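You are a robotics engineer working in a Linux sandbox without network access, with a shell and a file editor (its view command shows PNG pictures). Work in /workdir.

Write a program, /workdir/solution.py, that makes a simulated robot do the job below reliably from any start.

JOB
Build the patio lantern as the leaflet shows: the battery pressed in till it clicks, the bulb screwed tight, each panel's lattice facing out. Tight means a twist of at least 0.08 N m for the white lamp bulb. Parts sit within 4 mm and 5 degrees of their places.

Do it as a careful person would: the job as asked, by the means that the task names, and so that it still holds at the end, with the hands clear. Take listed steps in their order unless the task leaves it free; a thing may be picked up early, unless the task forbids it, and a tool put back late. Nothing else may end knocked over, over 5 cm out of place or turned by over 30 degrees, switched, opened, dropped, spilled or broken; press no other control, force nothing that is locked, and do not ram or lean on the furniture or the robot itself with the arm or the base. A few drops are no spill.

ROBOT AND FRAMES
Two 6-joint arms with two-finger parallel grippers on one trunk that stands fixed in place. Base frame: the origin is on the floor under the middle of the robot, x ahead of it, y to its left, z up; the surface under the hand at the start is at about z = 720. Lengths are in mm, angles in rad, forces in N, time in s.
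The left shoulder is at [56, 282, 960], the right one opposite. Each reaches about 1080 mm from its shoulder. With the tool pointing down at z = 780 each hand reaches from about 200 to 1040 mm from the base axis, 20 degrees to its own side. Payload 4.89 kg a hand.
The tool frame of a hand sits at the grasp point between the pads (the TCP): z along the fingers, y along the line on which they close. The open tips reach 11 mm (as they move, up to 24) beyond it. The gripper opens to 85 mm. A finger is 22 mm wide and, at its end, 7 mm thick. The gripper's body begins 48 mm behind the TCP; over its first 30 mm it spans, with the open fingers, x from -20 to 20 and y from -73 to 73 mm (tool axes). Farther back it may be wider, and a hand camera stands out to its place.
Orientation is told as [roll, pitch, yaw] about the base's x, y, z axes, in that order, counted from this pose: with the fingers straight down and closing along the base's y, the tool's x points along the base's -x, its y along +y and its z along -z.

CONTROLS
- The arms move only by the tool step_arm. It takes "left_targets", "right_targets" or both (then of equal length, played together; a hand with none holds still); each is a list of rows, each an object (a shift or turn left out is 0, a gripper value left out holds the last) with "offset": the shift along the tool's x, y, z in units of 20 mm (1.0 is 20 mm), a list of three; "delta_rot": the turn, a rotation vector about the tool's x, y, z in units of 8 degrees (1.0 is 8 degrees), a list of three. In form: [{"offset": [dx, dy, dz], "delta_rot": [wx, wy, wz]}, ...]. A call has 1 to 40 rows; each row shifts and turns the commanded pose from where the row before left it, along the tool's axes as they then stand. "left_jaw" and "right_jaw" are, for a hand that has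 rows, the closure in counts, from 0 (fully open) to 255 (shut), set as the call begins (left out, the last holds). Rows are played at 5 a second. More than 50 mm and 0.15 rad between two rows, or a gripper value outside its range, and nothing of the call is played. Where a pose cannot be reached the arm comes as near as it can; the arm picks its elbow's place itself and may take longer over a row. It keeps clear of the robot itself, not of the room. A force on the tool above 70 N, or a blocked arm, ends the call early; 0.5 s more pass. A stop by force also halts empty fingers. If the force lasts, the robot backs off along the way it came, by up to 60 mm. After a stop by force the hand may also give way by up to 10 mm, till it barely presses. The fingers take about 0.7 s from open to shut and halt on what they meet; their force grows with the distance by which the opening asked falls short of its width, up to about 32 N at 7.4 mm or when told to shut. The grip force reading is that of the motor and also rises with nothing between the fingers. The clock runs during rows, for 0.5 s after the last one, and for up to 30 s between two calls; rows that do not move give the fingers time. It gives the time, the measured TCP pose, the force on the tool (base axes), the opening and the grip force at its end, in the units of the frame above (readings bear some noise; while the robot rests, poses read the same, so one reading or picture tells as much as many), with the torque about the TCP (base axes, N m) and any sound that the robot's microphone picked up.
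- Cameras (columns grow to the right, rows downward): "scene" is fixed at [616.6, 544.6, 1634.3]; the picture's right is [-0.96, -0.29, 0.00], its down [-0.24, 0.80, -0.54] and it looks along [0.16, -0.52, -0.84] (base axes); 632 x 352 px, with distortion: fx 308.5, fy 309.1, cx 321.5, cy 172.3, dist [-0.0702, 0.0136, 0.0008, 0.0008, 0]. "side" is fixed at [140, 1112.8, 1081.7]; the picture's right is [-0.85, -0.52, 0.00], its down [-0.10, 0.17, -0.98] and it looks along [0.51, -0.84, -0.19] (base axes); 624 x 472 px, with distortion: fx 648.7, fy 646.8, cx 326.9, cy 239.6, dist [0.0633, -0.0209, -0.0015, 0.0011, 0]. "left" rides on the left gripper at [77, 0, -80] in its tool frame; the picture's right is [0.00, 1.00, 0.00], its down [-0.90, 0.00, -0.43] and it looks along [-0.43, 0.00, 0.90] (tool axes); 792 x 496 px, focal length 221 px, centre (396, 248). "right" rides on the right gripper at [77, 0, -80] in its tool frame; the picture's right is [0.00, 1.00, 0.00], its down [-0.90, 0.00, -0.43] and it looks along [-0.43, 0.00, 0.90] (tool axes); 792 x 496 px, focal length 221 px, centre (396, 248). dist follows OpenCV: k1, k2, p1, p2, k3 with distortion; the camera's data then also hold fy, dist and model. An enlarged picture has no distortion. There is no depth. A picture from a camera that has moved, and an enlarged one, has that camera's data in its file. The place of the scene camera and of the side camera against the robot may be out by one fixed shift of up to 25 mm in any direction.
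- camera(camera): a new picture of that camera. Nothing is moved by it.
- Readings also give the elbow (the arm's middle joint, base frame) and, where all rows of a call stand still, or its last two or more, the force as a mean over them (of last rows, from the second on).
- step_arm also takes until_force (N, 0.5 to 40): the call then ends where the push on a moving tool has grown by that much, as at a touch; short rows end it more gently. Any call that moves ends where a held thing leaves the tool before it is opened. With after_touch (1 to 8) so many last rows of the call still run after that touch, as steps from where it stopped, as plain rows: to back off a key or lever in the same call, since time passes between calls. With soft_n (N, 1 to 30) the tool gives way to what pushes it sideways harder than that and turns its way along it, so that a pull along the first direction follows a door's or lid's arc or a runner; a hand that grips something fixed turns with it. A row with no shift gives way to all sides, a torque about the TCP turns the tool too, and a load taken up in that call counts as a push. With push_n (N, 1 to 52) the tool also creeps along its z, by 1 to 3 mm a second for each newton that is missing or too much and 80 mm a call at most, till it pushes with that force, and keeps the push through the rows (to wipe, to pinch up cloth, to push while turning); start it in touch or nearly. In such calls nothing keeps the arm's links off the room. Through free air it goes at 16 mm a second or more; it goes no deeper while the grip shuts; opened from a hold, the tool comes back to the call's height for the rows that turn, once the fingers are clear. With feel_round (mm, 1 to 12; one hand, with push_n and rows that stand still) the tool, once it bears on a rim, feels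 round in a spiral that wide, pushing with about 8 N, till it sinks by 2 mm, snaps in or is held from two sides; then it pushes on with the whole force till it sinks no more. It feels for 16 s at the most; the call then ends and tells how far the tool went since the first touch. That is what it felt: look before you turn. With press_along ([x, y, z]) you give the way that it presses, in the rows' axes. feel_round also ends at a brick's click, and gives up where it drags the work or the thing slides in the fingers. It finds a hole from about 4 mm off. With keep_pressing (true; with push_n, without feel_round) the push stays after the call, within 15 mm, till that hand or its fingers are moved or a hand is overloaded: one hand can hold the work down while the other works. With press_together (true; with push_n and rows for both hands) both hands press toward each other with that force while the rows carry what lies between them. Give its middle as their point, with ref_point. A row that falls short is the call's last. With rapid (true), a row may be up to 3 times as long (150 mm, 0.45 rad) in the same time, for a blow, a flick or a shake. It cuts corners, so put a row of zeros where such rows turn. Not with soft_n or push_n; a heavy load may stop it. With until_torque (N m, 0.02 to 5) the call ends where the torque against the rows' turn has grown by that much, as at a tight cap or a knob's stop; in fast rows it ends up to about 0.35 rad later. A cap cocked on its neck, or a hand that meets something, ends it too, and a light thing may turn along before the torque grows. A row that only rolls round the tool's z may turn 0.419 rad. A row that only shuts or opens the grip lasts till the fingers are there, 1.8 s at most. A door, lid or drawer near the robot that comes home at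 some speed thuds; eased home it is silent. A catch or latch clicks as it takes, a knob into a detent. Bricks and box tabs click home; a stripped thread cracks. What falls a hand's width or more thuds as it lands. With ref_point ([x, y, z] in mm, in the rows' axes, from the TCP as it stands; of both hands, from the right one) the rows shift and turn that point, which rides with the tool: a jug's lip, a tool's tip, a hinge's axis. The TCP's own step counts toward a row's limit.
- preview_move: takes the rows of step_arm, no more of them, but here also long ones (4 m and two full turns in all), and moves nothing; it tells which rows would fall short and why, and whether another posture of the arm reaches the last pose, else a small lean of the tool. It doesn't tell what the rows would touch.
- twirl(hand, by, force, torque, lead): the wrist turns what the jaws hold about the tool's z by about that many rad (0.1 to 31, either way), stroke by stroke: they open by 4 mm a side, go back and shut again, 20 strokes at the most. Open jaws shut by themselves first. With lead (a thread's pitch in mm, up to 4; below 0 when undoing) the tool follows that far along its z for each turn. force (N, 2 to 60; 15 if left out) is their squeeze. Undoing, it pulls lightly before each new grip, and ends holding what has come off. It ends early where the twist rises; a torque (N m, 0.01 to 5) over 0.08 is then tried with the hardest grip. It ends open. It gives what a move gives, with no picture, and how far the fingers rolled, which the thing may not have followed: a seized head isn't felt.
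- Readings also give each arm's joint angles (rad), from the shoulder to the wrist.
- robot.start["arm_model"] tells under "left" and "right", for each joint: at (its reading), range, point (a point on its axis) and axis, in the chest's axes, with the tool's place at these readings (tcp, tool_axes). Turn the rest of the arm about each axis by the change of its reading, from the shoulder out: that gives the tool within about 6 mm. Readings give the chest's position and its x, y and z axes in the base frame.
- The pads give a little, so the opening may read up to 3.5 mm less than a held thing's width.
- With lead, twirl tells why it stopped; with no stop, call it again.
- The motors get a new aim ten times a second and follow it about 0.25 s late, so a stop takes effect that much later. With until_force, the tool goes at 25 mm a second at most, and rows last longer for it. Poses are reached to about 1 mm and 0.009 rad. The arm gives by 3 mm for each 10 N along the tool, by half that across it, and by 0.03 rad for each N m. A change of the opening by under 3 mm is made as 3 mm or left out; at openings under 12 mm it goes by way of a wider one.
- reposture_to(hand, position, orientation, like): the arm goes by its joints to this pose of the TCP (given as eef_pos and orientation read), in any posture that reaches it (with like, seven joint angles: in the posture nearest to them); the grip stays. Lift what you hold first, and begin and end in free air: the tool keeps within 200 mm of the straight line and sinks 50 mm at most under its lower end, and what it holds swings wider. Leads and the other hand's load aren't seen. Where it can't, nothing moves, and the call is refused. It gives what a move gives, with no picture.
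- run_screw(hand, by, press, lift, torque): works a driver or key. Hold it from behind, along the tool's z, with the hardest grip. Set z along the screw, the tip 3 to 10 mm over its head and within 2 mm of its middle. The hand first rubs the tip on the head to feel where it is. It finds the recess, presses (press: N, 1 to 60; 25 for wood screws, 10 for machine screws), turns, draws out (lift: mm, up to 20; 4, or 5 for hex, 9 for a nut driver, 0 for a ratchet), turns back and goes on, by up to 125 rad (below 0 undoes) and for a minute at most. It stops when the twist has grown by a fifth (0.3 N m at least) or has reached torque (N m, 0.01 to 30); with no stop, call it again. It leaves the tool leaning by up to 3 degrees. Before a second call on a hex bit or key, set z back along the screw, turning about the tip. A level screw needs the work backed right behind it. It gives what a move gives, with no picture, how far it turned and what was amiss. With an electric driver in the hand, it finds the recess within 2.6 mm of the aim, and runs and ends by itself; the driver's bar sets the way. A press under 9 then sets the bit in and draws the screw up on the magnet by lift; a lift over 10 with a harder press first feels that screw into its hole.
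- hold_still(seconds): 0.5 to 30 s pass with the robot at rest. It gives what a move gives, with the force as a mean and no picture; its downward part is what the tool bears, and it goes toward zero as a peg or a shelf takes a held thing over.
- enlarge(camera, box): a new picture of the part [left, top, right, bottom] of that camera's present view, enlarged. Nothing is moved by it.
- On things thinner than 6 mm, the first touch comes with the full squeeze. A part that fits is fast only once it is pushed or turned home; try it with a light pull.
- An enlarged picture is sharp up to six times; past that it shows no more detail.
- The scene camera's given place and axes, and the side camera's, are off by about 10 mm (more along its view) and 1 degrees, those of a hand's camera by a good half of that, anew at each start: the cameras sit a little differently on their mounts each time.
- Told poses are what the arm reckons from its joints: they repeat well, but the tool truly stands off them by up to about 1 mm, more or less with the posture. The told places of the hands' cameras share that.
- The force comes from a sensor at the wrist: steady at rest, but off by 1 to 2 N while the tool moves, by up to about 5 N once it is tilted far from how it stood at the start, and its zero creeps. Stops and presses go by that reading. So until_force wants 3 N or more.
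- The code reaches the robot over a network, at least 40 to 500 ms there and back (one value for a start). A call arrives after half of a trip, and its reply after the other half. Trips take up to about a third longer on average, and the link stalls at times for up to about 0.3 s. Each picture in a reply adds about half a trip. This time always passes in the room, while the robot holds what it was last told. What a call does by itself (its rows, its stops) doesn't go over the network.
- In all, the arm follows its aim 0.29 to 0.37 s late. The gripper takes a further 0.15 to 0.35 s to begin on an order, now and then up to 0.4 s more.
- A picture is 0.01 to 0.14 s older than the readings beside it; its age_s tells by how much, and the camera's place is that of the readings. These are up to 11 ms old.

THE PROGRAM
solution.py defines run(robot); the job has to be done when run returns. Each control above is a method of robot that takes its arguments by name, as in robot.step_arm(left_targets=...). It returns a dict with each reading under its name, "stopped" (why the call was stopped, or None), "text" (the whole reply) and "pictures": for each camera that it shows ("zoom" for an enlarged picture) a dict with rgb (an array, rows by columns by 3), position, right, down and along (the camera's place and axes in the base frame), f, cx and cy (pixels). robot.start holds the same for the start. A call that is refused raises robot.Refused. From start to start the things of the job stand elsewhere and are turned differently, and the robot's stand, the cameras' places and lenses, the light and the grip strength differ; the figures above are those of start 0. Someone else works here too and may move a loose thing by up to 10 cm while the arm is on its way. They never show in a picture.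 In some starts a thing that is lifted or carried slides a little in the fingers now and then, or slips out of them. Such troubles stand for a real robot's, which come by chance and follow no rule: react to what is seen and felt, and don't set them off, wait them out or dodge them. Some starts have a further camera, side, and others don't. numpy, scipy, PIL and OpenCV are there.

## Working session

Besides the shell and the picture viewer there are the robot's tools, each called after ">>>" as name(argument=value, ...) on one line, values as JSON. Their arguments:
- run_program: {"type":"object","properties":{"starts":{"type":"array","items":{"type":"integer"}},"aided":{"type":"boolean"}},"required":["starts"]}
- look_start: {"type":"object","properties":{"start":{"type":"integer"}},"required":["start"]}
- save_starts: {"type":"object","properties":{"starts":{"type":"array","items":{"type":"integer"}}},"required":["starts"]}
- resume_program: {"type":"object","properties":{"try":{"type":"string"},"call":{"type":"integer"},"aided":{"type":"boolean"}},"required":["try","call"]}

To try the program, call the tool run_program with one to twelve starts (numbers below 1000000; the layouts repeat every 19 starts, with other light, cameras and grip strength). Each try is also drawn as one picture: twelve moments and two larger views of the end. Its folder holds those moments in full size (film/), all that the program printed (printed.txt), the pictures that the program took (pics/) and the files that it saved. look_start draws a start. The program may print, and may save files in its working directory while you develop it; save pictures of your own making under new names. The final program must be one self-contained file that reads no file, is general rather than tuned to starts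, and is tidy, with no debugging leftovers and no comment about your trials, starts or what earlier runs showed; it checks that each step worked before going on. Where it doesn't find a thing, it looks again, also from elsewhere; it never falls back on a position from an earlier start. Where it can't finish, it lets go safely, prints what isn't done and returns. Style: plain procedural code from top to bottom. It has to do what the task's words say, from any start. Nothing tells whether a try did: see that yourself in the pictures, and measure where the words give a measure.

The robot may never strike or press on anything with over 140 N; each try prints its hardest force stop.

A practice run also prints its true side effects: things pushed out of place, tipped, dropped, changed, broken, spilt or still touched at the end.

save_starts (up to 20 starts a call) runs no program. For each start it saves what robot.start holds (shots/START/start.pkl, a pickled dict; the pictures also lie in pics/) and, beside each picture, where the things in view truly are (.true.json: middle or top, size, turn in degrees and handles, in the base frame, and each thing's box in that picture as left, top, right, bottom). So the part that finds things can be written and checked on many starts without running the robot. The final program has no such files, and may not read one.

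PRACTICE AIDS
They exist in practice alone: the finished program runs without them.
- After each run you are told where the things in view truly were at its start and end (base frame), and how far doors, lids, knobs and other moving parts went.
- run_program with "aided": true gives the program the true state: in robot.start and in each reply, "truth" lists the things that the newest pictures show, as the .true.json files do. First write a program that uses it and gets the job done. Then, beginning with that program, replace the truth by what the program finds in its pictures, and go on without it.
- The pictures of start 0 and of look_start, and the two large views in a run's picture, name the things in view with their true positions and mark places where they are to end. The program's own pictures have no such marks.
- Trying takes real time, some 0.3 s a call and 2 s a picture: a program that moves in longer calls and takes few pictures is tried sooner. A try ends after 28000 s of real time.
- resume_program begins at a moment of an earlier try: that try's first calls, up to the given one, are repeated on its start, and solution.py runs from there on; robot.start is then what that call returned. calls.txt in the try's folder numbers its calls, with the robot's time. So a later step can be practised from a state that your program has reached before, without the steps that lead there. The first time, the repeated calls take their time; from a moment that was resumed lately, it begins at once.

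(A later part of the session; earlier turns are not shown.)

```bash
cd /workdir && sed -n 1,370p src/p4_steps.py
```

```text
# ---------------------------------------------------------------- taking and leaving things

def make_grip(pose, width, cost, spare=24, back=UP):
    """A way to hold a thing, in its own frame.

    The open hand comes from the direction 'back' to the pose 'entry', shuts, goes to the pose 'shut', and then
    has the thing at 'pose'. The three differ only where the hand has to tip the thing up.
    """
    return SimpleNamespace(pose=pose, entry=pose, shut=pose, back=back, width=width, cost=cost, opening=min(width + spare, 84))


def by_the_tips(at, yaw, lean, width):
    """The tool pose whose finger tips, shut on that width, reach down to a point."""
    return pointing(np.add(at, (0, 0, 11 * abs(np.sin(np.radians(lean))))), yaw, lean) @ frame((0, 0, -tip_reach(width)))


def top_grips(kind):
    """Ways to take an upright thing from above."""
    if kind == 'base':
        return [make_grip(by_the_tips((0, 12, 30.5), yaw, lean, 40), 40, abs(lean), 18)
                for yaw in range(0, 360, 15) for lean in (0, 8, 16, 24)]
    height, width, yaws, leans = {
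        'battery': (44, 22, (0, 180), (0, 10, -10)),
        'bulb': (59, 36, range(0, 360, 30), (0,)),
        'post': (146, 20, QUARTERS, steps(40, 10)),
        'panel': (134, 4.3, (0, 180), steps(40, 8)),
        'roof': (58, 24, QUARTERS, steps(20, 10))}[kind]
    return [make_grip(pointing((0, 0, height), yaw, lean), width, abs(lean)) for yaw in yaws for lean in leans]


def side_grips(thing, leans, turns):
    """Ways to take a lying thing from above; without a turn, a positive lean points the fingers toward its foot."""
    axes, half = thing.pose[:3, :3], np.array(SOLIDS[thing.kind][0][1])
    axis = axes[:, 2] if abs(axes[2, 2]) < 0.95 else axes[:, 1]
    deepest = min(15, half @ abs(nearest_axis(thing, UP) @ axes) - 2.5)
    places = (0, 28, -28, 55, -55, 70, -70) if thing.kind == 'post' else (0,)
    grips = []
    for turn, lean, along, sink in grid(turns, leans, places, (deepest, 3)):
        yaw = np.degrees(np.arctan2(axis[1], axis[0])) + 180 + turn
        across = frame(z=yaw)[:3, 1]
        closing = across if thing.kind == 'bulb' else nearest_axis(thing, across)
        width = 2 * half[np.argmax(abs(closing @ axes))]
        if width < 76:
            slope = np.degrees(np.arcsin(axis[2])) * np.cos(np.radians(turn))
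            spot = squared(frame(middle_of(thing) + along * axis, y=slope, z=yaw), across, closing)
            cost = abs(lean - leans[0]) + 40 * (width > 65) + 0.01 * along ** 2 + 2 * (deepest - sink)
            grips.append(make_grip(inv(thing.pose) @ spot @ by_the_tips(-sink * UP, 0, lean, width), width, cost, back=axes[2]))
    return grips


def askew_grips(cell, thing, grips):
    """These grips come at askew, so that the closing jaws swing a lying thing round where there is room for that."""
    others, rim, askew = besides(cell, thing), placed(thing.pose, outline(thing.kind)) + 3 * UP, []
    for grip in grips:
        tips = (thing.pose @ grip.pose @ frame((0, 0, tip_reach(grip.width))))[:3, 3]
        for swing in (25, -25, 45, -45):
            turn = frame(tips, z=swing) @ frame(-tips)
            if grip.width < 30 and gaps(placed(turn, rim), others).min() > 1:
                askew.append(make_grip(grip.pose, grip.width, grip.cost + 30 + abs(swing), 22 + abs(swing) // 2, grip.back))
                askew[-1].entry = askew[-1].shut = inv(thing.pose) @ turn @ thing.pose @ grip.pose
    return askew


def face_grips(panel):
    """Ways to take a fallen panel by its faces, at an edge of its upper half that stands free."""
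    half, grips = np.array(SOLIDS['panel'][0][1]), []
    for slant, aside, yaw in grid(steps(90, 22.5), (0, 30, -30), (0, 180)):
        sideways, _, back = frame(y=slant)[:3, :3].T
        to_edge = min((half[k] - aside * sideways[k] * np.sign(back[k])) / max(abs(back[k]), 1e-6) for k in (0, 2))
        pose = frame(centre_of('panel') + aside * sideways + to_edge * back, y=slant) @ pointing((0, 0, 4), yaw)
        length = ((pose[:3, 3] - outline('panel')) @ back).max()
        for skew, spare in ((0, 24), (0, 10), (15, 24), (28, 24)):
            grip = make_grip(pose, 4.3, 0.1 * abs(slant) + 0.1 * abs(aside) + 0.5 * skew + 0.5 * (24 - spare), spare, back)
            grip.entry = pose @ frame((0, 0, 14), x=skew * np.sign((panel.pose @ pose)[2, 1])) @ frame((0, 0, -14))
            grip.shut = shifted(grip.entry, pose[:3, 3] - grip.entry[:3, 3] - length * (back + grip.entry[:3, 2]))
            if (panel.pose[2, :3] @ back > -0.1) and (not skew or abs(panel.pose[2, 1]) > 0.7):
                grips.append(grip)
    return grips


def approach(thing, grip, by):
    """The open hand's pose so far short of a grip."""
    return thing.pose @ shifted(grip.entry, by * grip.back)


def lifted(thing, tool, by):
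    """The tool's pose when it has drawn a thing up; one that leans in its slot is set straight on the way."""
    if upright(thing):
        foot = thing.pose @ frame((0, 0, 9))
        tool = squared(foot, foot[:3, 2], UP) @ inv(foot) @ tool
    return raised(tool, by)


def strain(hand, tools):
    """A cost that grows with a stretched arm, a far rolled wrist and a reach across to the other side."""
    joints = joints_for(hand, tools)
    across = np.maximum(-SIDE[hand] * tools[:, 1, 3], 0)
    return 60 * np.maximum(0.55 - joints[:, 2], 0) + 1.5 * joints[:, 5] ** 2 + 0.08 * across


def access(cell, hand, thing, grips):
    """The room that the open hand has at each of these grips, on the way there and on lifting."""
    least = np.zeros(len(grips))
    for opening in {grip.opening for grip in grips}:
        some = [i for i, grip in enumerate(grips) if grip.opening == opening]
        tools = np.array([[approach(thing, grips[i], by) for by in (0, 25, 50)]
                          + [lifted(thing, thing.pose @ grips[i].shut, 50)] for i in some]).reshape(-1, 4, 4)
        gap = np.where(reachable(hand, tools), room(cell, hand, tools, opening, (thing,), other_arm=False), -100)
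        own = (gaps(placed(tools[::4], HAND_BALLS[:, :3]), [thing]) - HAND_BALLS[:, 3]).min(1)
        least[some] = np.where(own > 0, gap.reshape(-1, 4).min(1), -100)
    return least


def landings(cell, hand, thing, grip, goal):
    """The cost of each of a goal's poses for a thing held like this; infinite where it cannot be done."""
    tools = goal.poses @ grip.pose
    gap = room(cell, hand, tools, grip.opening, (thing, goal.on), other_arm=False)
    fine, easy = [(gap > least) & reachable(hand, tools, spare) & reachable(hand, raised(tools, goal.hover + 5), spare)
                  for least, spare in ((4, 0), (8, 0.05))]
    return np.where(fine, goal.costs + strain(hand, raised(tools, goal.hover)) + 40 * ~easy, np.inf)


def plan_move(cell, thing, grips, goal):
    """The hand and grip with which a thing is best taken to a goal, or None."""
    picks, choices = [], []
    for hand in SIDE:
        for grip, gap in zip(grips, access(cell, hand, thing, grips)):
            if gap > 4:
                above = lifted(thing, thing.pose @ grip.shut, 50)
                cost = grip.cost + strain(hand, above[None])[0] + max(20 - gap, 0) + 4 * (hand != cell.hand)
                picks.append((cost, hand, grip, above))
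    for cost, hand, grip, above in sorted(picks, key=lambda pick: pick[0]):
        if len(choices) < 60 and len(goal.poses):
            costs = cost + landings(cell, hand, thing, grip, goal)
            choices += [(costs[i], hand, grip, above, goal.poses[i]) for i in np.argsort(costs)[:3] if costs[i] < np.inf]
    for _, hand, grip, above, target in sorted(choices, key=lambda choice: choice[0])[:30]:
        end = raised(target @ grip.pose, goal.hover)
        if (route(cell, hand, cell.aim[hand], approach(thing, grip, 50), grip.opening, other_arm=False)
                and route(cell, hand, above, end, grip.width, load_of(thing.kind, grip.pose), (thing,), other_arm=False)):
            return hand, grip
    return None


def reach_for(cell, hand, thing, grip):
    """Brings the open hand up to a thing, looking till the thing is seen to lie right in front of it."""
    take_hand(cell, hand)
    travel(cell, hand, approach(thing, grip, 50), grip.opening)
    if thing.kind == 'panel' and thing.on is None and abs(thing.pose[2, :3] @ grip.back) < 0.8:
        return  # from the side, a panel shows too little of itself
    for _ in range(3):
        expected = thing.pose
        look_at(cell, hand, thing)
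        go(cell, hand, approach(thing, grip, 35))
        if apart(expected, thing.pose)[0] < 2:
            return
    raise Setback(f'the {thing.kind} does not keep still')


def close_on(cell, hand, thing, grip):
    set_jaws(cell, hand, 0)
    for _ in range(3):
        if apart(tool_pose(cell, hand), thing.pose @ grip.shut)[0] > 10:
            glide(cell, hand, thing.pose @ grip.shut, 4, rest=2)
    if abs(opening_of(cell, hand) - grip.width + 0.5) > 2.5:
        thing.on = 'lost'
        raise Setback(f'the fingers missed the {thing.kind}')
    thing.on, thing.width = hand, opening_of(cell, hand)
    thing.grip = grip.pose @ inv(thing.pose @ grip.shut) @ tool_pose(cell, hand)
    take_reading(cell, cell.reading)


def pick_up(cell, hand, thing, grip):
    reach_for(cell, hand, thing, grip)
    glide(cell, hand, approach(thing, grip, 0), 5, until_force=8)
    if apart(tool_pose(cell, hand), approach(thing, grip, 0))[0] > 3:
        glide(cell, hand, approach(thing, grip, 50), 8)
        thing.on = 'lost'
        raise Setback(f'the fingers met something on the way to the {thing.kind}')
    close_on(cell, hand, thing, grip)
    go(cell, hand, lifted(thing, cell.aim[hand], 50), 10)


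def carry(cell, hand, thing, goal):
    """Takes a held thing to just above the best of a goal's poses and returns that one's index."""
    grip = make_grip(thing.grip, opening_of(cell, hand), 0)
    costs, load = landings(cell, hand, thing, grip, goal), load_of(thing.kind, thing.grip)
    for i in np.argsort(costs)[:8]:
        end = raised(goal.poses[i] @ thing.grip, goal.hover)
        if np.isfinite(costs[i]) and route(cell, hand, cell.aim[hand], end, grip.width, load, other_arm=False):
            travel(cell, hand, end)
            return i
    raise Setback(f'there is no clear way for the {thing.kind}')


def let_go(cell, hand, on=None):
    """Opens the hand and draws it up clear of what it held."""
    thing = held_by(cell, hand)
    if thing:
        thing.on = on
    set_jaws(cell, hand, min(opening_of(cell, hand) + 22, 85))
    go(cell, hand, raised(tool_pose(cell, hand), 45), 12)


def free_spots(cell, thing, radius):
    """Places on the table with room for a thing of that radius, and what speaks against each."""
    spots = grid(np.arange(460, 900, 30.0), steps(540, 30.0), [TABLE + 5])
    gap = gaps(spots, [other for other in cell.things if other is not thing] + cell.reserved) - radius
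    edge = inside_table(cell, spots) - radius
    costs = 0.25 * np.maximum(100 - gap, 0) + 0.15 * np.maximum(120 - edge, 0) + 0.02 * norm(spots - thing.pose[:3, 3], axis=1)
    costs += 0.05 * np.maximum(norm(spots[:, :2], axis=1) - 700, 0)
    order = [i for i in np.argsort(costs) if gap[i] > 25 and edge[i] > 15][:120]
    return spots[order] - (0, 0, 5), costs[order]


def footprint(thing):
    return {'roof': 118, 'post': 80, 'panel': 88}.get(thing.kind, 38)


def table_goal(cell, thing, attitude, radius):
    """The free places on the table for a thing in that attitude, turned any way."""
    spots, costs = free_spots(cell, thing, radius)
    turns = np.array([frame(z=yaw) @ attitude for yaw in range(0, 360, 30)])
    poses = shifted(np.tile(turns, (len(spots), 1, 1)), np.repeat(spots, len(turns), 0))
    return SimpleNamespace(poses=poses, costs=np.repeat(costs, len(turns)), hover=25, on=None)


def set_down(cell, hand, thing, goal):
    target = goal.poses[carry(cell, hand, thing, goal)]
    look_at_load(cell, hand, thing)
    go(cell, hand, raised(target, 8) @ thing.grip, 6)
    if glide(cell, hand, raised(target, -15) @ thing.grip, 1.5, until_force=4):
        raise Setback(f'the {thing.kind} did not meet the table')
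    rested = shifted(target, (*(thing.pose[:2, 3] - target[:2, 3]), 0))
    let_go(cell, hand)
    relocate(cell, thing, rested)
    look_at(cell, hand, thing)


def transfer(cell, thing, grips, goal):
    """Moves a thing to a place on the table or in its holder, and tells whether there was a way to do it."""
    plan = plan_move(cell, thing, grips, goal)
    if plan:
        pick_up(cell, plan[0], thing, plan[1])
        (stow if goal.on else set_down)(cell, plan[0], thing, goal)
    return bool(plan)


def stand_up(cell, thing):
    """Stands a lying thing on its foot, first laying it down elsewhere if that can't be done from where it is."""
    for _ in range(3):
        grips = side_grips(thing, (30, 22), (0,))
        if thing.pose[2, 2] > -0.95 and transfer(cell, thing, grips, table_goal(cell, thing, frame(), 35)):
            return
        attitude = attitude_of(thing) if abs(thing.pose[2, 2]) < 0.7 else RESTING[thing.kind][0][0]
        goal = table_goal(cell, thing, attitude, footprint(thing))
        handy = side_grips(SimpleNamespace(kind=thing.kind, pose=attitude), (30,), (0,))[0]
        tools = goal.poses @ handy.pose
        fine = [reachable(hand, tools, 0.2) & (room(cell, hand, tools, handy.opening, (thing,), other_arm=False) > 15) for hand in SIDE]
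        goal.costs = np.where(np.any(fine, 0), goal.costs, np.inf)
        grips = side_grips(thing, (0, 12, -12, 24, -24, 36, -36, -48), QUARTERS)
        if not (transfer(cell, thing, grips, goal) or transfer(cell, thing, askew_grips(cell, thing, grips), goal)):
            break
    raise Setback(f'the {thing.kind} could not be stood up')


def holder_goal(cell, thing):
    holder = the(cell, thing.kind + ' holder')
    slots = [slot @ frame(z=turn) for slot in SLOTS[thing.kind] for turn in (0, 180)]
    return seat_goal(thing.kind, holder, free_seats(cell, thing, holder, slots))


def stow(cell, hand, thing, goal):
    """Stands a held post or panel in its holder."""
    seat = insert(cell, hand, thing, goal)
    let_go(cell, hand, goal.on)
    thing.pose = goal.on.pose @ seat


def slides_to_edge(cell, panel):
    """The poses in which a panel juts out farthest when slid straight onto, or over, the top that it rests on."""
    others, middle, rim = besides(cell, panel), middle_of(panel), placed(panel.pose, outline('panel'))
    tops = heights(cell, rim, others)
    level = max(tops[tops < rim[:, 2] + 5], default=TABLE)
    laid = shifted(attitude_of(panel), middle * (1, 1, 0) + level * UP)
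    footing, found = middle + circle(18, 0, count=12)[:, :3], []
    for bearing in range(0, 360, 15) if level < TABLE + 40 else ():
        ways = np.arange(0, 520, 4.0)[:, None] * frame(z=bearing)[:3, 0]
        clear = np.minimum.accumulate(gaps(placed(laid, outline('panel')) + ways[:, None] + 6 * UP, others).min(1) > 2)
        under = heights(cell, (footing + ways[:, None]).reshape(-1, 3), others).reshape(len(ways), -1)
        borne = (abs(under - level) < 2).all(1)
        brinks = np.flatnonzero(np.diff(borne))[:2 - borne[0]]
        found += [ways[i] for i in brinks + ~borne[brinks] if i > 2 and clear[i]]
    return [shifted(laid, way) for way in sorted(found, key=norm)]


def slides_into_open(cell, panel):
    """The poses on the open table to which a panel can be slid straight: with a free way on to the front, and without."""
    others, middle, rim = besides(cell, panel), middle_of(panel), placed(panel.pose, outline('panel'))
    reaches, found = np.arange(12, 520, 4.0)[:, None], []
    for bearing in range(0, 360, 15):
        ways = reaches * frame(z=bearing)[:3, 0]
        clear = np.minimum.accumulate(gaps(rim + ways[:, None] + 6 * UP, others).min(1) > 2)
        for way in ways[clear][7::5]:
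            pose = shifted(attitude_of(panel), (middle + way) * (1, 1, 0) + TABLE * UP)
            points = placed(pose, outline('panel'))
            gap = min(gaps(points, others).min(), inside_table(cell, points).min() + 20)
            blocked = gaps(points - reaches[::5, None] * (1, 0, 0), others).min() < 10
            if gap > 20:
                found.append((0.4 * norm(way) + 0.2 * pose[0, 3] - min(gap, 70), blocked, pose))
    found.sort(key=lambda entry: entry[0])
    return [[pose for _, blocked, pose in found if blocked == which][:40] for which in (False, True)]


def plan_slide(cell, panel, end):
    """The hand, and its first and last pose, for sliding a panel to a pose under the finger tips; or None."""
    start, way = middle_of(panel), placed(end, centre_of('panel')[None])[0] - middle_of(panel)
    choices = []
    for hand in SIDE:
        for yaw, lean in grid(range(0, 360, 30), (0, 14, -14, 28, -28)):
            first = by_the_tips(start + 2 * UP, yaw, lean, 56)
            last = shifted(first, way * (1, 1, 0))
            tools = np.vstack([raised(line(first, last, 20), 8 + max(way[2], 0)), raised(np.array([first, last]), 70)])
            gap = room(cell, hand, tools, 56, (panel,), other_arm=False).min() if reachable(hand, tools).all() else 0
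            if gap > 5:
                crooked = abs(lean) + 40 * abs(first[:3, 1] @ panel.pose[:3, 1]) + 5 * abs(first[:3, 1] @ way) / norm(way)
                choices.append((strain(hand, tools).max() + max(25 - gap, 0) + crooked, hand, first, last))
    return min(choices, key=lambda choice: choice[0])[1:] if choices else None


def slide(cell, panel, hand, first, last, end):
    """Slides a lying panel along under the tips of the spread fingers."""
    take_hand(cell, hand)
    travel(cell, hand, raised(first, 60), 56)
    look_at(cell, hand, panel)
    go(cell, hand, raised(first, 15), 10)
    panel.on = 'lost'
    if glide(cell, hand, raised(first, -8), 2, until_force=4) or abs(tool_pose(cell, hand)[2, 3] - first[2, 3]) > 7:
        raise Setback('the fingers did not land on the panel')
    play(cell, hand, [STILL] * 3, push_n=7)
    glide(cell, hand, shifted(cell.aim[hand], last[:3, 3] - first[:3, 3]), 6 if apart(panel.pose, end)[1] < 3 else 3, push_n=7)
    panel.pose = end
    go(cell, hand, raised(cell.aim[hand], 70), 12)
    panel.on = None
    look_at(cell, hand, panel, 30, 21)


def fit_to_stow(cell, panel, pose):
    """That pose of a panel, or the upended one, from which it could be taken to its holder; or None."""
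    noted, found = panel.pose, None
    for candidate in (pose, upended('panel', pose)):
        panel.pose = candidate
        if found is None and plan_move(cell, panel, face_grips(panel), holder_goal(cell, panel)):
            found = candidate
    panel.pose = noted
    return found


def slide_on(cell, panel):
    """Slides a lying panel to where it can be taken, else into the open, else up onto what it leans on; or fails to."""
    brinks, (free, hemmed_in) = slides_to_edge(cell, panel), slides_into_open(cell, panel)
    uphill = [end for end in brinks if apart(panel.pose, end)[1] > 3]
    for end in chain((end for end in brinks if fit_to_stow(cell, panel, end) is not None), free, uphill, hemmed_in):
        plan = plan_slide(cell, panel, end)
        if plan:
            slide(cell, panel, *plan, end)
            return True
    return False
```

```bash
cd /workdir && sed -n 370,720p src/p4_steps.py
```

```text
def recover_panel(cell, panel):
    """Gets a fallen panel back into its holder, sliding it till an edge juts out that can be taken by its faces."""
    for _ in range(5):
        pose = fit_to_stow(cell, panel, panel.pose)
        if pose is not None:
            panel.pose = pose
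            transfer(cell, panel, face_grips(panel), holder_goal(cell, panel))
            return
        if abs(panel.pose[2, 1]) < 0.75 or not slide_on(cell, panel):
            break
    raise Setback('the panel cannot be got hold of')


# ---------------------------------------------------------------- the base

def workable(cell, site, spare):
    """Whether the hands get at every seat of a base that stands at this pose."""
    for kind in ('panel', 'post', 'roof', 'bulb', 'battery'):
        grips = np.array([grip.pose for grip in top_grips(kind) if grip.cost <= 20])
        seats = site @ np.array(SEATS[kind])[:, None] @ np.array([frame(z=turn) for turn in TURNS[kind]])
        tools = seats[:, :, None] @ grips
        sources = riders(cell, the(cell, kind + ' holder')) if kind in SLOTS else []
        fine = np.zeros((len(seats), max(len(sources), 1)), bool)
        for hand in SIDE:
            ends = [reachable(hand, raised(tools, rise).reshape(-1, 4, 4), spare) for rise in (0, DEPTH[kind] + 27)]
            places = (ends[0] & ends[1]).reshape(tools.shape[:3]).any(1)
            picks = np.array([reachable(hand, lifted(thing, thing.pose @ grips, 50), 0.02) for thing in sources]
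                             or [np.ones(len(grips), bool)])
            fine |= (places[:, None] & picks).any(-1)
        if not fine.all():
            return False
    return True


def fixtures(cell):
    return [thing for thing in cell.things if thing.kind in ('post holder', 'panel holder', 'leaflet')]


def well_placed(cell, site, spare, gap):
    """Whether a base at this pose stands on the table, with that much room round it and every seat in reach."""
    rim = placed(site, outline('base'))
    return gaps(rim, fixtures(cell)).min() > gap and workable(cell, site, spare) and inside_table(cell, rim).min() > gap - 28


def choose_site(cell, base):
    """The nearest good pose to which the base can be slid."""
    fixed, rim = fixtures(cell), outline('base')
    ranked = []
    for dx in np.arange(-300, 61, 15.0):
        for dy in np.arange(-180, 181, 15.0):
            for turn in (0, 12, -12, 24, -24):
                site = shifted(base.pose @ frame(z=turn), (dx, dy, 0))
                crowding = gaps(placed(site, rim), [the(cell, 'roof')]).min() < 25
                ranked.append((np.hypot(dx, dy) + 2 * abs(turn) + 60 * crowding, site))
    for _, site in sorted(ranked, key=lambda entry: entry[0]):
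        if not all(well_placed(cell, site @ frame(z=turn), 0.14, 42) for turn in (0, 6, -6)):
            continue
        if gaps(placed(line(base.pose, site, 15), rim), fixed).min() > min(8, gaps(placed(base.pose, rim), fixed).min() - 2):
            return site
    raise Setback('there is no place for the base from which the lantern can be built')


def drag_base(cell, base, site):
    """Slides the base over the table by its lamp holder."""
    way = line(base.pose, site, 15)
    choices = []
    for hand in SIDE:
        for grip in top_grips('base'):
            tools = np.vstack([way @ grip.pose, raised(way[[0, -1]] @ grip.pose, 50)])
            if reachable(hand, tools).all() and np.ptp(joints_for(hand, tools)[:, 5]) < 3:
                gap = min(room(cell, hand, tools[:1], grip.opening, (base,), other_arm=False)[0],
                          room(cell, hand, tools, grip.opening, (base, *riders(cell, base)), other_arm=False).min())
                pull = abs(tools[0, :3, 1] @ (site - base.pose)[:3, 3]) / max(apart(site, base.pose)[0], 1)
                if gap > 8:
                    choices.append((grip.cost + strain(hand, tools).max() + max(25 - gap, 0) - 15 * pull, hand, grip))
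    if not choices:
        raise Setback('the base cannot be taken hold of')
    _, hand, grip = min(choices, key=lambda choice: choice[0])
    reach_for(cell, hand, base, grip)
    go(cell, hand, raised(base.pose @ grip.pose, 8), 8)
    glide(cell, hand, raised(base.pose @ grip.pose, -8), 2, until_force=5)
    if abs(tool_pose(cell, hand)[2, 3] - (base.pose @ grip.pose)[2, 3] + 3) > 4:
        raise Setback('the fingers met something on the way to the base')
    go(cell, hand, base.pose @ grip.pose, 4)
    close_on(cell, hand, base, grip)
    glide(cell, hand, raised(site @ base.grip, 1), 10)
    let_go(cell, hand)
    relocate(cell, base, frame((*base.pose[:2, 3], TABLE), z=heading(base.pose)))
    look_at(cell, hand, base, 18, 24)


def place_base(cell):
    """Brings the base to where the lantern can be built, after clearing its way."""
    base = the(cell, 'base')
    site = choose_site(cell, base)
    way = line(base.pose, site, 30)
    cell.reserved = [SimpleNamespace(kind='base', pose=pose) for pose in way]
    for kind in ('roof', 'battery', 'bulb'):
        thing = the(cell, kind)
        if thing.on is None and gaps(placed(thing.pose, outline(kind)), cell.reserved[1:]).min() < min(
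                35, gaps(placed(thing.pose, outline(kind)), [base]).min() - 2):
            if not upright(thing):
                stand_up(cell, thing)
            elif not transfer(cell, thing, top_grips(kind), table_goal(cell, thing, attitude_of(thing), footprint(thing))):
                raise Setback(f'the {kind} cannot be moved out of the way')
    cell.reserved = []
    for _ in range(5):
        drag_base(cell, base, line(base.pose, site, 10)[:12][-1])
        if well_placed(cell, base.pose, 0.06, 28):
            return
        site = choose_site(cell, base)
    raise Setback('the base did not come along all the way')


# ---------------------------------------------------------------- fitting the parts

def seat_goal(kind, host, seats):
    poses = np.array([host.pose @ seat @ frame(z=turn) for seat in seats for turn in TURNS[kind]])
    return SimpleNamespace(poses=poses, costs=np.zeros(len(poses)), hover=depth_in(host, kind) + 22, on=host)


def depth_in(host, kind):
    """How far above its seat a part first meets what it goes into."""
    return DEPTH[kind] if host.kind == 'base' else 2 * centre_of(host.kind)[2] - SLOTS[kind][0][2, 3]


def line_up(cell, hand, thing, host, seat):
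    """Holds a part square and close over its seat, going by the pictures."""
    for _ in range(5):
        look_at_load(cell, hand, thing, host)
        wanted = raised(host.pose @ seat, depth_in(host, thing.kind) + 7)
        distance, angle = apart(thing.pose, wanted)
        if not glide(cell, hand, wanted @ inv(thing.pose) @ cell.aim[hand], 5, rest=1, until_force=5):
            go(cell, hand, raised(tool_pose(cell, hand), 15), 5)
        elif distance < 1.5 and angle < 0.8:
            return
    raise Setback(f'the {thing.kind} could not be lined up')


def standing_proud(thing, host, seat):
    """How far a part still has to go down."""
    return thing.pose[2, 3] - (host.pose @ seat)[2, 3]


def lower_in(cell, hand, thing, host, seat):
    """Lowers a part into its seat, feeling round if it lands on the rim, and tells whether it went in."""
    entry, short = depth_in(host, thing.kind), {'battery': 8, 'bulb': 6}.get(thing.kind, 1.5)
    glide(cell, hand, raised(cell.aim[hand], -min(18, entry + 7)), 2, until_force=4)
    if standing_proud(thing, host, seat) > entry - 3 and thing.kind != 'panel':
        play(cell, hand, [STILL] * 2, push_n=8, feel_round=4)
    if short < standing_proud(thing, host, seat) < entry - 3:
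        glide(cell, hand, raised(cell.aim[hand], -3 - standing_proud(thing, host, seat)), 5, until_force=8)
    if standing_proud(thing, host, seat) > short:
        look_at_load(cell, hand, thing, host)
    proud = standing_proud(thing, host, seat)
    if proud < short + 1 or (thing.kind == 'panel' and proud < entry / 2):
        return True
    go(cell, hand, raised(tool_pose(cell, hand), entry + 10 - proud), 5)
    return False


def insert(cell, hand, thing, goal):
    """Takes a held part to the best of a goal's seats and lowers it in; returns that seat."""
    host = goal.on
    if thing.kind == 'bulb':
        goal.costs = 30 * abs(joints_for(hand, goal.poses @ thing.grip)[:, 5] - 1.2 * SIDE[hand])
    seat = inv(host.pose) @ goal.poses[carry(cell, hand, thing, goal)]
    post_watcher(cell, host, goal.hover)
    for _ in range(3):
        line_up(cell, hand, thing, host, seat)
        if lower_in(cell, hand, thing, host, seat):
            return seat
    raise Setback(f'the {thing.kind} does not go in')


def press_battery(cell, hand):
    for force in (22, 32, 42):
        play(cell, hand, [STILL] * 4, push_n=force)
        if 'heard' in cell.reading['text']:
            return
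    raise Setback('the battery did not click')


def screw_bulb(cell, hand):
    play(cell, hand, [{'delta_rot': [0, 0, 1.5]}] * 10, push_n=6, until_torque=0.15)
    held_by(cell, hand).on = None
    for _ in range(3):
        reply = take_reading(cell, cell.robot.twirl(hand=hand, by=25, lead=1.75, torque=0.15))
        rebase(cell, hand)
        if 'rose to the torque' in reply['text']:
            return
    raise Setback('the bulb did not come tight')


def confirm(cell, hand, thing, seat):
    """Sees that a part which was let go sits in its seat."""
    base = the(cell, 'base')
    thing.pose = base.pose @ seat
    doubt, rises = (0.4, 0.4, 2, 0.4, 0.4, 1), grid([0], [0], np.arange(-2, 16))
    merit = look_with_both(cell, hand, thing, base, thing.pose, doubt, [frame()], rises)[0]
    if merit < FAIR or not take_as_fitted(cell, thing):
        thing.on = 'lost'
        raise Setback(f'the {thing.kind} does not sit right')


def take_as_fitted(cell, thing):
    """Notes a part as fitted if it sits fast in one of its seats, and tells whether it does."""
    base = the(cell, 'base')
    for seat in free_seats(cell, thing, base, SEATS[thing.kind]) if thing.fast else []:
        for turn in range(0, 360, 3) if thing.kind == 'bulb' else TURNS[thing.kind]:
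            pose = base.pose @ seat @ frame(z=turn)
            distance, angle = apart(thing.pose, pose)
            if distance < 4 and abs(thing.pose[2, 3] - pose[2, 3]) < 3 and angle < 4:
                thing.on, thing.pose = base, pose
                return True
    return False


def install(cell, kind):
    """Takes the next part of a kind from wherever it is and fits it, the far seats first."""
    base = the(cell, 'base')
    thing = min((thing for thing in all_of(cell, kind) if thing.on is not base),
                key=lambda thing: (thing.on != cell.hand, thing.tries // 4, thing.on not in (None, 'lost'), -abs(thing.pose[1, 3])))
    thing.tries += 1
    if thing.on == 'lost':
        find(cell, [thing])
        if take_as_fitted(cell, thing):
            return
    seats = [max(free_seats(cell, thing, base, SEATS[kind]), key=lambda seat: (base.pose @ seat)[0, 3])]
    if thing.on != cell.hand or not can_land(cell, thing, seat_goal(kind, base, seats)):
        put_away(cell)
        plan = upright(thing) and plan_move(cell, thing, top_grips(kind), seat_goal(kind, base, seats))
        if not plan and kind != 'roof':
            (recover_panel if kind == 'panel' else stand_up)(cell, thing)
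            plan = plan_move(cell, thing, top_grips(kind), seat_goal(kind, base, seats))
        if not plan:
            raise Setback(f'no hand can take the {kind} to its seat')
        pick_up(cell, plan[0], thing, plan[1])
    hand = cell.hand
    seat = insert(cell, hand, thing, seat_goal(kind, base, seats))
    if kind == 'battery':
        press_battery(cell, hand)
    elif kind == 'bulb':
        screw_bulb(cell, hand)
    thing.fast = True
    let_go(cell, hand)
    confirm(cell, hand, thing, seat)


def can_land(cell, thing, goal):
    """Whether a held part is held from above so that it can go straight to a goal."""
    grip = make_grip(thing.grip, thing.width, 0)
    return thing.grip[2, 2] < -0.8 and np.isfinite(landings(cell, cell.hand, thing, grip, goal)).any()


# ---------------------------------------------------------------- the job

def put_away(cell):
    """Empties the working hand: a post or panel goes back into its holder if it can, anything else onto the table."""
    hand, thing = cell.hand, held_by(cell, cell.hand)
    if thing is None:
        return
    attitudes = (frame(), attitude_of(thing))[thing.kind == 'panel':]
    goals = [holder_goal(cell, thing)] if thing.kind in SLOTS and cell.setbacks < 6 else []
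    goals += [table_goal(cell, thing, attitude, footprint(thing)) for attitude in attitudes]
    for goal in goals:
        if len(goal.poses) and np.isfinite(landings(cell, hand, thing, make_grip(thing.grip, thing.width, 0), goal)).any():
            (stow if goal.on else set_down)(cell, hand, thing, goal)
            return
    raise Setback(f'there is no place to put the {thing.kind} down')


def unload(cell):
    """Lowers whatever is still held till it bears on something, and lets go."""
    hand = cell.hand
    if held_by(cell, hand):
        glide(cell, hand, raised(cell.aim[hand], TABLE - cell.aim[hand][2, 3]), 5, until_force=4)
        let_go(cell, hand)


def get_clear(cell):
    """Draws the working hand up out of whatever it was at."""
    hand, thing = cell.hand, held_by(cell, cell.hand)
    rebase(cell, hand)
    if thing is None and cell.shut[hand]:
        set_jaws(cell, hand, min(opening_of(cell, hand) + 20, 85))
    load = load_of(thing.kind, thing.grip) if thing else None
    if room(cell, hand, cell.aim[hand][None], opening_of(cell, hand), load=load, other_arm=False)[0] < 40:
        follow(cell, hand, thinned(ascent(hand, cell.aim[hand], cell.aim[hand][2, 3] + 30)), rest=1)


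def forget(cell):
    """Has everything that rests on the table looked for afresh."""
    for thing in cell.things:
        if thing.on is None:
            thing.on = 'lost'


def undone(cell):
    """The parts that are not yet fitted, in the leaflet's order."""
    return [thing.kind for kind in SEATS for thing in all_of(cell, kind) if thing.on is not the(cell, 'base')]


def set_up(robot):
    cell = SimpleNamespace(robot=robot, reading=robot.start, things=[], reserved=[], hand='left', watcher=None,
                           setbacks=0, aim={},
                           shut={hand: False for hand in SIDE}, table=np.array([[0, 0, -1000.0]]), wood={},
                           calibrated=set(), mount_error={hand: np.eye(4) for hand in SIDE})
    for hand in SIDE:
        rebase(cell, hand)
    for kind in ('base', 'leaflet', 'panel holder', 'post holder', 'roof', 'battery', 'bulb'):
        add_thing(cell, kind, frame(), 'lost')
    for kind, slots in SLOTS.items():
        for slot in slots:
            add_thing(cell, kind, slot @ LEAN[kind], the(cell, kind + ' holder'))
    return cell


def run(robot):
    cell = set_up(robot)
    while undone(cell) and cell.setbacks < 12:
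        try:
            if cell.setbacks:
                get_clear(cell)
            if cell.setbacks in (3, 6, 9):
                forget(cell)
            survey(cell)
            if 'bulb' in undone(cell) and not well_placed(cell, the(cell, 'base').pose, 0.06, 28):
                put_away(cell)
                place_base(cell)
            install(cell, undone(cell)[0])
            cell.setbacks = 0
        except (Setback, robot.Refused) as trouble:
            print(f'Setback: {trouble}.')
            cell.setbacks += 1
    for step in (get_clear, survey, put_away, unload, lambda cell: park(cell, 'left'), lambda cell: park(cell, 'right')):
        try:
            step(cell)
        except (Setback, robot.Refused) as trouble:
            print(f'Setback: {trouble}.')
    print(f'Not fitted: {", ".join(undone(cell))}.' if undone(cell) else 'The lantern is built.')
```

```bash
cd /workdir && ls runs | tail -30; awk '/^[0-9]+ /{n=$1} n>=436&&n<=462' runs/020_start23/trace.txt | cut -c1-330
```

```text
018_start18
018_start20
018_start21
018_start22
018_start23
018_start7
019_start0
019_start13
019_start14
019_start15
019_start16
019_start17
019_start18
019_start20
019_start21
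019_start22
019_start23
019_start7
020_start0
020_start13
020_start14
020_start15
020_start16
020_start17
020_start18
020_start20
020_start21
020_start22
020_start23
020_start7
436 look_at/close_up/picture_of enlarge {'camera': 'left', 'box': [0, 103, 448, 384]}
      fit [436] panel holder 0.84 d=[ 1.2  0.3 -0.1] yaw=0.2 tilt=0.0/0
      fit [436] panel 0.97 d=[ 0.1 -0.3  0.3] yaw=0.2 tilt=3.1/3
437 t=1148 l reach_for/go/glide 2  [762.4 347.7 896.3] F [0.6 0.  0.6] o 28.4  
438 t=1151 l install/pick_up/glide 8 {'until_force': 8} [763.1 349.1 860.5] F [-0.5 -0.2  0. ] o 28.4  
439 t=1153 l close_on/close_on/set_jaws 2 {'left_jaw': 255} [763.1 349.2 860.4] F [-0.4  0.1  0. ] o 4.3  
440 t=1155 l pick_up/go/glide 7  [765.7 356.7 911.1] F [ 0.   0.3 -0.1] o 4.3 HELD panel d=[ 0.8 -0.  -0.1] tilt=0/0 
441 t=1157 l insert/carry/travel 4  [ 765.2  356.4 1043.4] F [-0.2  0.  -0.7] o 4.3 HELD panel d=[0.4 0.4 0.2] tilt=0/0 
442 t=1166 l insert/carry/travel 40  [ 777.5   93.6 1046.6] F [-0.4  0.1  0.5] o 4.3 HELD panel d=[-0.3 -0.6 -0.6] tilt=0/0 
443 t=1170 l insert/carry/travel 14  [ 756.3    7.3 1044.2] F [ 0.5 -0.2  0. ] o 4.3 HELD panel d=[ 0.5 -0.3  0. ] tilt=0/0 
444 t=1174 r insert/post_watcher/travel 16  [ 681.5 -368.9 1130.3] F [1.6 0.3 5.8] o 41.9  
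445 look_with_both/close_up/picture_of enlarge {'camera': 'left', 'box': [219, 129, 689, 424]}
446 look_with_both/close_up/picture_of enlarge {'camera': 'right', 'box': [224, 63, 559, 273]}
      fit [445, 446] panel 0.95 d=[-0.3  2.1  0.3] yaw=-0.6 tilt=0.3/0
      fit [445, 446] base 0.92 d=[0.9 0.7 0.6] yaw=-0.0 tilt=0.1/0
      vote 445 14 0
      vote 446 14 1.0
447 t=1177 l insert/line_up/glide 4 {'until_force': 5} [ 754.4    6.7 1029.5] F [-0.3  0.3 -0.1] o 4.3 HELD panel d=[1.8 1.4 0.4] tilt=0/0 
448 look_with_both/close_up/picture_of enlarge {'camera': 'left', 'box': [219, 128, 693, 425]}
449 look_with_both/close_up/picture_of enlarge {'camera': 'right', 'box': [229, 63, 554, 266]}
      fit [448, 449] panel 0.95 d=[0.2 0.9 1.2] yaw=-0.2 tilt=0.1/0
      fit [448, 449] base 0.92 d=[1.1 0.6 0.7] yaw=-0.1 tilt=0.1/0
      vote 448 14 0
      vote 449 14 1.0
450 t=1179 l insert/line_up/glide 2 {'until_force': 5} [ 755.4    6.4 1028.4] F [ 0.9 -0.4  0.5] o 4.3 HELD panel d=[0.6 1.1 1.1] tilt=0/0 
451 t=1182 l insert/lower_in/glide 9 {'until_force': 4} [ 755.8    6.6 1010.4] F [ 0.5 -0.2 -0.3] o 4.3 HELD panel d=[0.4 1.5 1.1] tilt=0/0 
452 t=1188 l insert/lower_in/glide 27 {'until_force': 8} [756.    6.  888.1] F [ 0.4 -0.5 -1.4] o 4.3 HELD panel d=[0.7 0.5 0.8] tilt=0/0 ["stopped in row 27 (left hand): the force on the tool changed by as much as was asked; the commanded pose now lies on the row's line, as far along as the tool got"]
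453 look_with_both/close_up/picture_of enlarge {'camera': 'left', 'box': [291, 123, 792, 436]}
454 look_with_both/close_up/picture_of enlarge {'camera': 'right', 'box': [273, 63, 510, 211]}
      fit [453, 454] panel 0.88 d=[-2.8  4.   0.6] yaw=-0.8 tilt=0.4/0
      fit [453, 454] base 0.81 d=[0.5 1.2 0.5] yaw=-0.1 tilt=0.1/0
      vote 453 14 0
      vote 454 14 1.0
455 t=1191 l install/let_go/set_jaws 2 {'left_jaw': 176} [756.1   6.3 889.5] F [ 0.  -0.2 -0.2] o 26.1  
456 t=1193 l let_go/go/glide 5  [756.    6.1 935.9] F [ 0.1  0.4 -0.4] o 26.1  
457 look_with_both/close_up/picture_of enlarge {'camera': 'left', 'box': [325, 127, 697, 360]}
458 look_with_both/close_up/picture_of enlarge {'camera': 'right', 'box': [274, 63, 510, 211]}
      fit [457, 458] panel 0.97 d=[-1.4  2.3 -0.2] yaw=-0.5 tilt=0.1/0
      fit [457, 458] base 0.79 d=[0.8 0.8 0.3] yaw=-0.2 tilt=0.1/0
      vote 457 14 0
      vote 458 14 1.0
>>> Setback: the panel does not sit right.
459 t=1196 l get_clear 2  [756.6   6.2 971.9] F [-0.1 -0.3  0.1] o 26.1  
left mount [-2.8  2.3 -1.9] [-0.21, -0.07, -0.24]
right mount [5.2 3.2 9.9] [-0.19, 0.51, 0.08]
  base d=[0.8 0.8 0.3] yaw=-0.2 tilt=0.1/0
  leaflet d=[-3.5  1.8  0.1] yaw=-0.2 tilt=30.0/0
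  panel holder d=[ 1.2  0.3 -0.1] yaw=0.2 tilt=0.0/0
  post holder d=[ 0.3 -1.  -0.3] yaw=-0.4 tilt=0.0/0
  roof d=[1.5 1.8 0. ] yaw=0.3 tilt=0.0/0
  battery d=[ 0.6  0.9 -0.2] yaw=0.8 tilt=0.1/0
  bulb d=[ 0.8  0.6 -0.2] yaw=-0.0 tilt=0.1/0
  post d=[ 0.9  0.8 -0.3] yaw=0.8 tilt=0.1/0
  post d=[ 0.7  1.  -0.2] yaw=0.8 tilt=0.1/0
  post d=[ 3.7 -3.4 -1.2] yaw=-0.2 tilt=0.1/4
  post d=[-3.5  4.8 -1.1] yaw=-0.2 tilt=0.1/4
  panel d=[ 1.1 -0.4  0.3] yaw=0.2 tilt=3.0/3
  panel d=[ 0.4 -0.7  0.3] yaw=0.2 tilt=3.0/3
  panel d=[ -3.3 -11.    0.3] yaw=0.2 tilt=3.0/7
  panel lost
460 t=1200 r look_round/park/travel 16  [ 469.1 -538.4 1080.7] F [ 0.7 -0.2  3. ] o 41.9  
461 t=1201 r travel/settle/glide 2  [ 470.1 -540.  1079.5] F [ 0.4 -0.1  2.9] o 41.9  
462 t=1210 l look_round/look_round/travel 40  [ 740.9   75.9 1003.3] F [ 0.1 -0.9  0. ] o 26.1  
```

```bash
cd /workdir && cat dev/log.py; cat dev/vu.py; cat dev/ov.py; cat build.sh
```

```text
# ======== dev: logging wrapper
import pickle, traceback
np.set_printoptions(precision=1,suppress=True,linewidth=170)
NAMES={'base':'lantern base','battery':'green battery pack','bulb':'white lamp bulb','post':'grooved post','panel':'lattice panel','roof':'lantern roof','post holder':'post holder','panel holder':'panel holder','leaflet':'leaflet'}
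HALF={'base':23.5,'battery':18,'bulb':37,'post':78,'panel':69.5,'roof':28,'post holder':17,'panel holder':14}
_LOG=[]; _TXT=open('trace.txt','w'); _CELL=[None]
def _say(*a): print(*a,file=_TXT,flush=True)
class _Spy:
    def __init__(s,r): s.r=r; s.start=r.start; s.Refused=r.Refused; s.n=0
    def __getattr__(s,name):
        f=getattr(s.r,name)
        def g(**kw):
            r=f(**kw); s.n+=1; _keep(r)
            import inspect
            st='/'.join([x.function for x in inspect.stack(0)[1:12][::-1] if x.function not in('play','g','<lambda>','run','<module>','_run','_run_module_as_main','_run_code','install_next','follow')][-3:])
            ex=[l for l in r['text'].split('\n') if l and not l.startswith(('left_','right_','chest','time_s','left joints','right joints','truth'))]
            if 'time_s' in r and name not in('camera','enlarge'):
                h=kw.get('hand') or ('left' if 'left_targets' in kw else 'right')
                opts={k:v for k,v in kw.items() if 'targets' not in k}
                e=''
                c=_CELL[0]
                if c and r.get('truth'):
                    th=held_by(c,h)
                    if th:
                        T=frame(r[h+'_eef_pos'],*np.degrees(r[h+'_orientation']))@frame(y=180); P=T@inv(th.grip); m=(P@[0,0,HALF[th.kind],1])[:3]
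                        tt=sorted([t for t in r['truth'] if t['name']==NAMES[th.kind]],key=lambda t:norm(t['centre']-m))
                        if tt: e=f"HELD {th.kind} d={T[:3,:3].T@(tt[0]['centre']-m)} tilt={tt[0]['tilt']}/{np.degrees(np.arccos(min(P[2,2],1))):.0f}"
                _say(s.n,f"t={r['time_s']:.0f}",h[0],st,len(kw.get(h+'_targets',[])),opts or '',np.array(r[h+'_eef_pos']),'F',np.array(r[h+'_force']),'o',r[h+'_opening'],e,ex or '')
            else: _say(s.n,st,name,kw)
            return r
        return g
_run=run; _take=take_reading
def take_reading(cell,reply):
    _CELL[0]=cell; return _take(cell,reply)
_route=route; _NR=[0]
def _state(cell):
    import copy
    return copy.deepcopy(SimpleNamespace(**{k:({a:b for a,b in v.items() if a not in('pictures','arm_model','text')} if k=='reading' else v) for k,v in vars(cell).items() if k!='robot'}))
def route(cell,*a,**k):
    r=_route(cell,*a,**k)
    if r is None and _NR[0]<6 and len(a)<=5 and not k:
        _NR[0]+=1; pickle.dump((_state(cell),a),open(f'route{_NR[0]}.pkl','wb'))
    return r
_print=print
def print(*a,**k):
    if not str(a[0]).startswith('Setback'): _print(*a,**k)
    if 'file' not in k: _print('>>>',*a,file=_TXT,flush=True)
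def run(robot):
    try: _run(_Spy(robot))
    except Exception as e: _say(traceback.format_exc()); _print('CRASH',repr(e)[:100],traceback.extract_tb(e.__traceback__)[-1].name)
    finally:
        if _LOG: pickle.dump(_LOG,open('log.pkl','wb'))

# perception logging: every picture with the state before it
_TRUTH={}; _SHOTS=[]
def _keep(r):
    for t in r.get('truth',[]):
        _TRUTH.setdefault(t['name'],[]); L=_TRUTH[t['name']]
        if t['name'] in ('grooved post','lattice panel'): L[:]=[x for x in L if norm(np.subtract(x['centre'],t['centre']))>12][-8:]+[t]
        else: L[:]=[t]
def _err(thing):
    L=_TRUTH.get(NAMES[thing.kind])
    if not L: return 'no truth'
    m=(thing.pose@[0,0,HALF.get(thing.kind,0),1])[:3]
    t=min(L,key=lambda t:norm(t['centre']-m)); c=np.array(t['centre'],float)
    if thing.kind=='leaflet': m=m+96*thing.pose[:3,0]*[1,1,0]/norm(thing.pose[:2,0])+[0,0,133]
    if t['tilt']>60: e=(np.degrees(np.arctan2(thing.pose[1,2],thing.pose[0,2]))-t['yaw']-(-90 if thing.kind=='battery' else 90)+180)%360-180
    else:
        per={'base':360,'panel':360,'bulb':1e-9,'battery':180}.get(thing.kind,90); e=(heading(thing.pose)-t['yaw']+per/2)%per-per/2
    return f"d={m-c} yaw={e:.1f} tilt={np.degrees(np.arccos(min(thing.pose[2,2],1))):.1f}/{t['tilt']}"
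def report(cell):
    for h in SIDE: _say(h,'mount',cell.mount_error[h][:3,3],np.round(np.degrees(Rotation.from_matrix(cell.mount_error[h][:3,:3]).as_rotvec()),2).tolist())
    for t in cell.things:
        if t.on is None or t.on=='lost': _say(' ',t.kind,t.on or _err(t))
        else: _say(' ',t.kind,_err(t))
if 'view_from' in globals():
    _view_from=view_from
    def view_from(cell,hand,picture):
        v=_view_from(cell,hand,picture); v.n=cell.robot.n
        pickle.dump((_state(cell),hand,picture,dict(_TRUTH)),open(f'v{v.n:04d}.pkl','wb'))
        return v
    _refine=refine
    def refine(cell,views,movers):
        r=_refine(cell,views,movers)
        import inspect
        if not {'search','look_round'}&{x.function for x in inspect.stack(0)[1:8]}:
            for m,a in zip(movers,r): _say('      fit',[v.n for v in views],m[0].kind,f'{a:.2f}',_err(m[0]))
        return r
    _rwr=right_way_round
    def right_way_round(cell,view,thing):
        a=_rwr(cell,view,thing); _say('      cand',view.n,thing.kind,f'{a:.2f}',_err(thing)); return a
    _survey=survey
    def survey(cell):
        lost=any(t.on=='lost' for t in cell.things); _survey(cell)
        if lost: report(cell)
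    _lv=lattice_vote
    def lattice_vote(cell,view,panel):
        r=_lv(cell,view,panel); _say('      vote',view.n,panel.number,r); return r
    _sm=solve_mount
    def solve_mount(*a):
        r=_sm(*a); _say('      mount',r[0][:3,3],np.round(np.degrees(Rotation.from_matrix(r[0][:3,:3]).as_rotvec()),2).tolist(),f'worst {r[2]:.2f}'); return r

    _mt=map_table
    def map_table(cell):
        _mt(cell); E=cell.table; E=E[np.argsort(np.arctan2(E[:,1],E[:,0]))]
        _say('      table',np.array([np.linalg.solve(np.array([a[:2],b[:2]]),-np.array([a[2],b[2]])) for a,b in zip(E,np.roll(E,1,0))]).round().tolist())
    _lr=look_round
    def look_round(cell,thing):
        import time; t=time.process_time(); _lr(cell,thing); _say('      look_round',thing.kind,thing.on,thing.pose[:3,3],thing.pose[:3,2]*10,_err(thing),f'cpu {time.process_time()-t:.0f}')
# offline vision helpers
import sys,pickle,glob,time,json,copy
from PIL import Image
exec(''.join(open(f'/workdir/src/{f}.py').read() for f in ('p1_model','p2_motion','p3_vision','p3b_looking')))
np.set_printoptions(precision=2,suppress=True,linewidth=170)
def overlay(cell,view,things,reach=.8):
    im=np.clip(view.rgb,0,255).astype(np.uint8).copy()
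    for t in things:
        e=edges_seen(cell,view,t)
        if not len(e): continue
        _,m,sc=match_edges(view,e,reach)
        for q,mm,s in zip(pixels(view,e[:,:3]),m,sc): cv2.circle(im,(int((q[0]-.5)*8),int((q[1]-.5)*8)),9,(0,255,0) if abs(mm)<.4+.8*s else (255,0,0),-1,cv2.LINE_AA,3)
    return im
def show(ims,cols=2,scale=1.):
    sys.path.insert(0,'/workdir/dev'); from mont import mont; mont(ims,'/workdir/tmp/m.png',cols,scale)
NAMES={'base':'lantern base','battery':'green battery pack','bulb':'white lamp bulb','post':'grooved post','panel':'lattice panel','roof':'lantern roof','post holder':'post holder','panel holder':'panel holder','leaflet':'leaflet'}
def shot(run,n):
    c,h,p,T=pickle.load(open(glob.glob(f'/workdir/runs/{run}')[0]+f'/v{n:04d}.pkl','rb')); v=view_from(c,h,p); v.n=n; v.truth=T
    return c,v
def soft(c,views,t):
    tot=n=0
    for v in views:
        e=edges_seen(c,v,t)
        if len(e):
            _,m,s=match_edges(v,e,1.2); tot+=np.nansum(np.exp(-.5*(m/(.15+.4*s))**2)); n+=len(e)
    return tot/max(n,1)
def tune(data,setm,p,step,fit,rounds=3):
    def f(p):
        setm(p); r=[]
        for c,vs,t in data:
            keep=[x.pose for x in c.things]; fit(c,vs,t); r.append(soft(c,vs,t))
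            for x,P in zip(c.things,keep): x.pose=P
        return np.mean(r)
    best=f(p); print('start',best)
    for r in range(rounds):
        for k in step:
            for d in (1,-1):
                while True:
                    q=dict(p); q[k]+=d*step[k]/2**r; v=f(q)
                    if v>best+1e-4: best,p=v,q
                    else: break
        print(round(best,3),p)
    setm(p); return p
# overlay of the state as it was before each picture: ov.py cols run:n ...   (state taken from the last-listed + 1 if given as n@m)
exec(open('/workdir/dev/vu.py').read())
ims=[]
for a in sys.argv[2:]:
    run,n=a.split(':'); n,*m=n.split('@'); c,v=shot(run,int(n))
    if m:
        c2,_=shot(run,int(m[0])); c.things=c2.things
    ims.append(overlay(c,v,[t for t in c.things if t.on is None or t.on in ('left','right')]))
show(ims,int(sys.argv[1]),1 if sys.argv[1]=='2' else .75)
#!/bin/sh
# dev build (with logging) or final build: ./build.sh [final]
cd /workdir
cat src/p1_model.py src/p2_motion.py src/p3_vision.py src/p3b_looking.py src/p4_steps.py > solution.py
[ "$1" = final ] || cat dev/log.py >> solution.py
[ "$1" = drops ] && cat dev/drops.txt dev/drop.py >> solution.py
python3 -c "import ast;ast.parse(open('solution.py').read())"
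```

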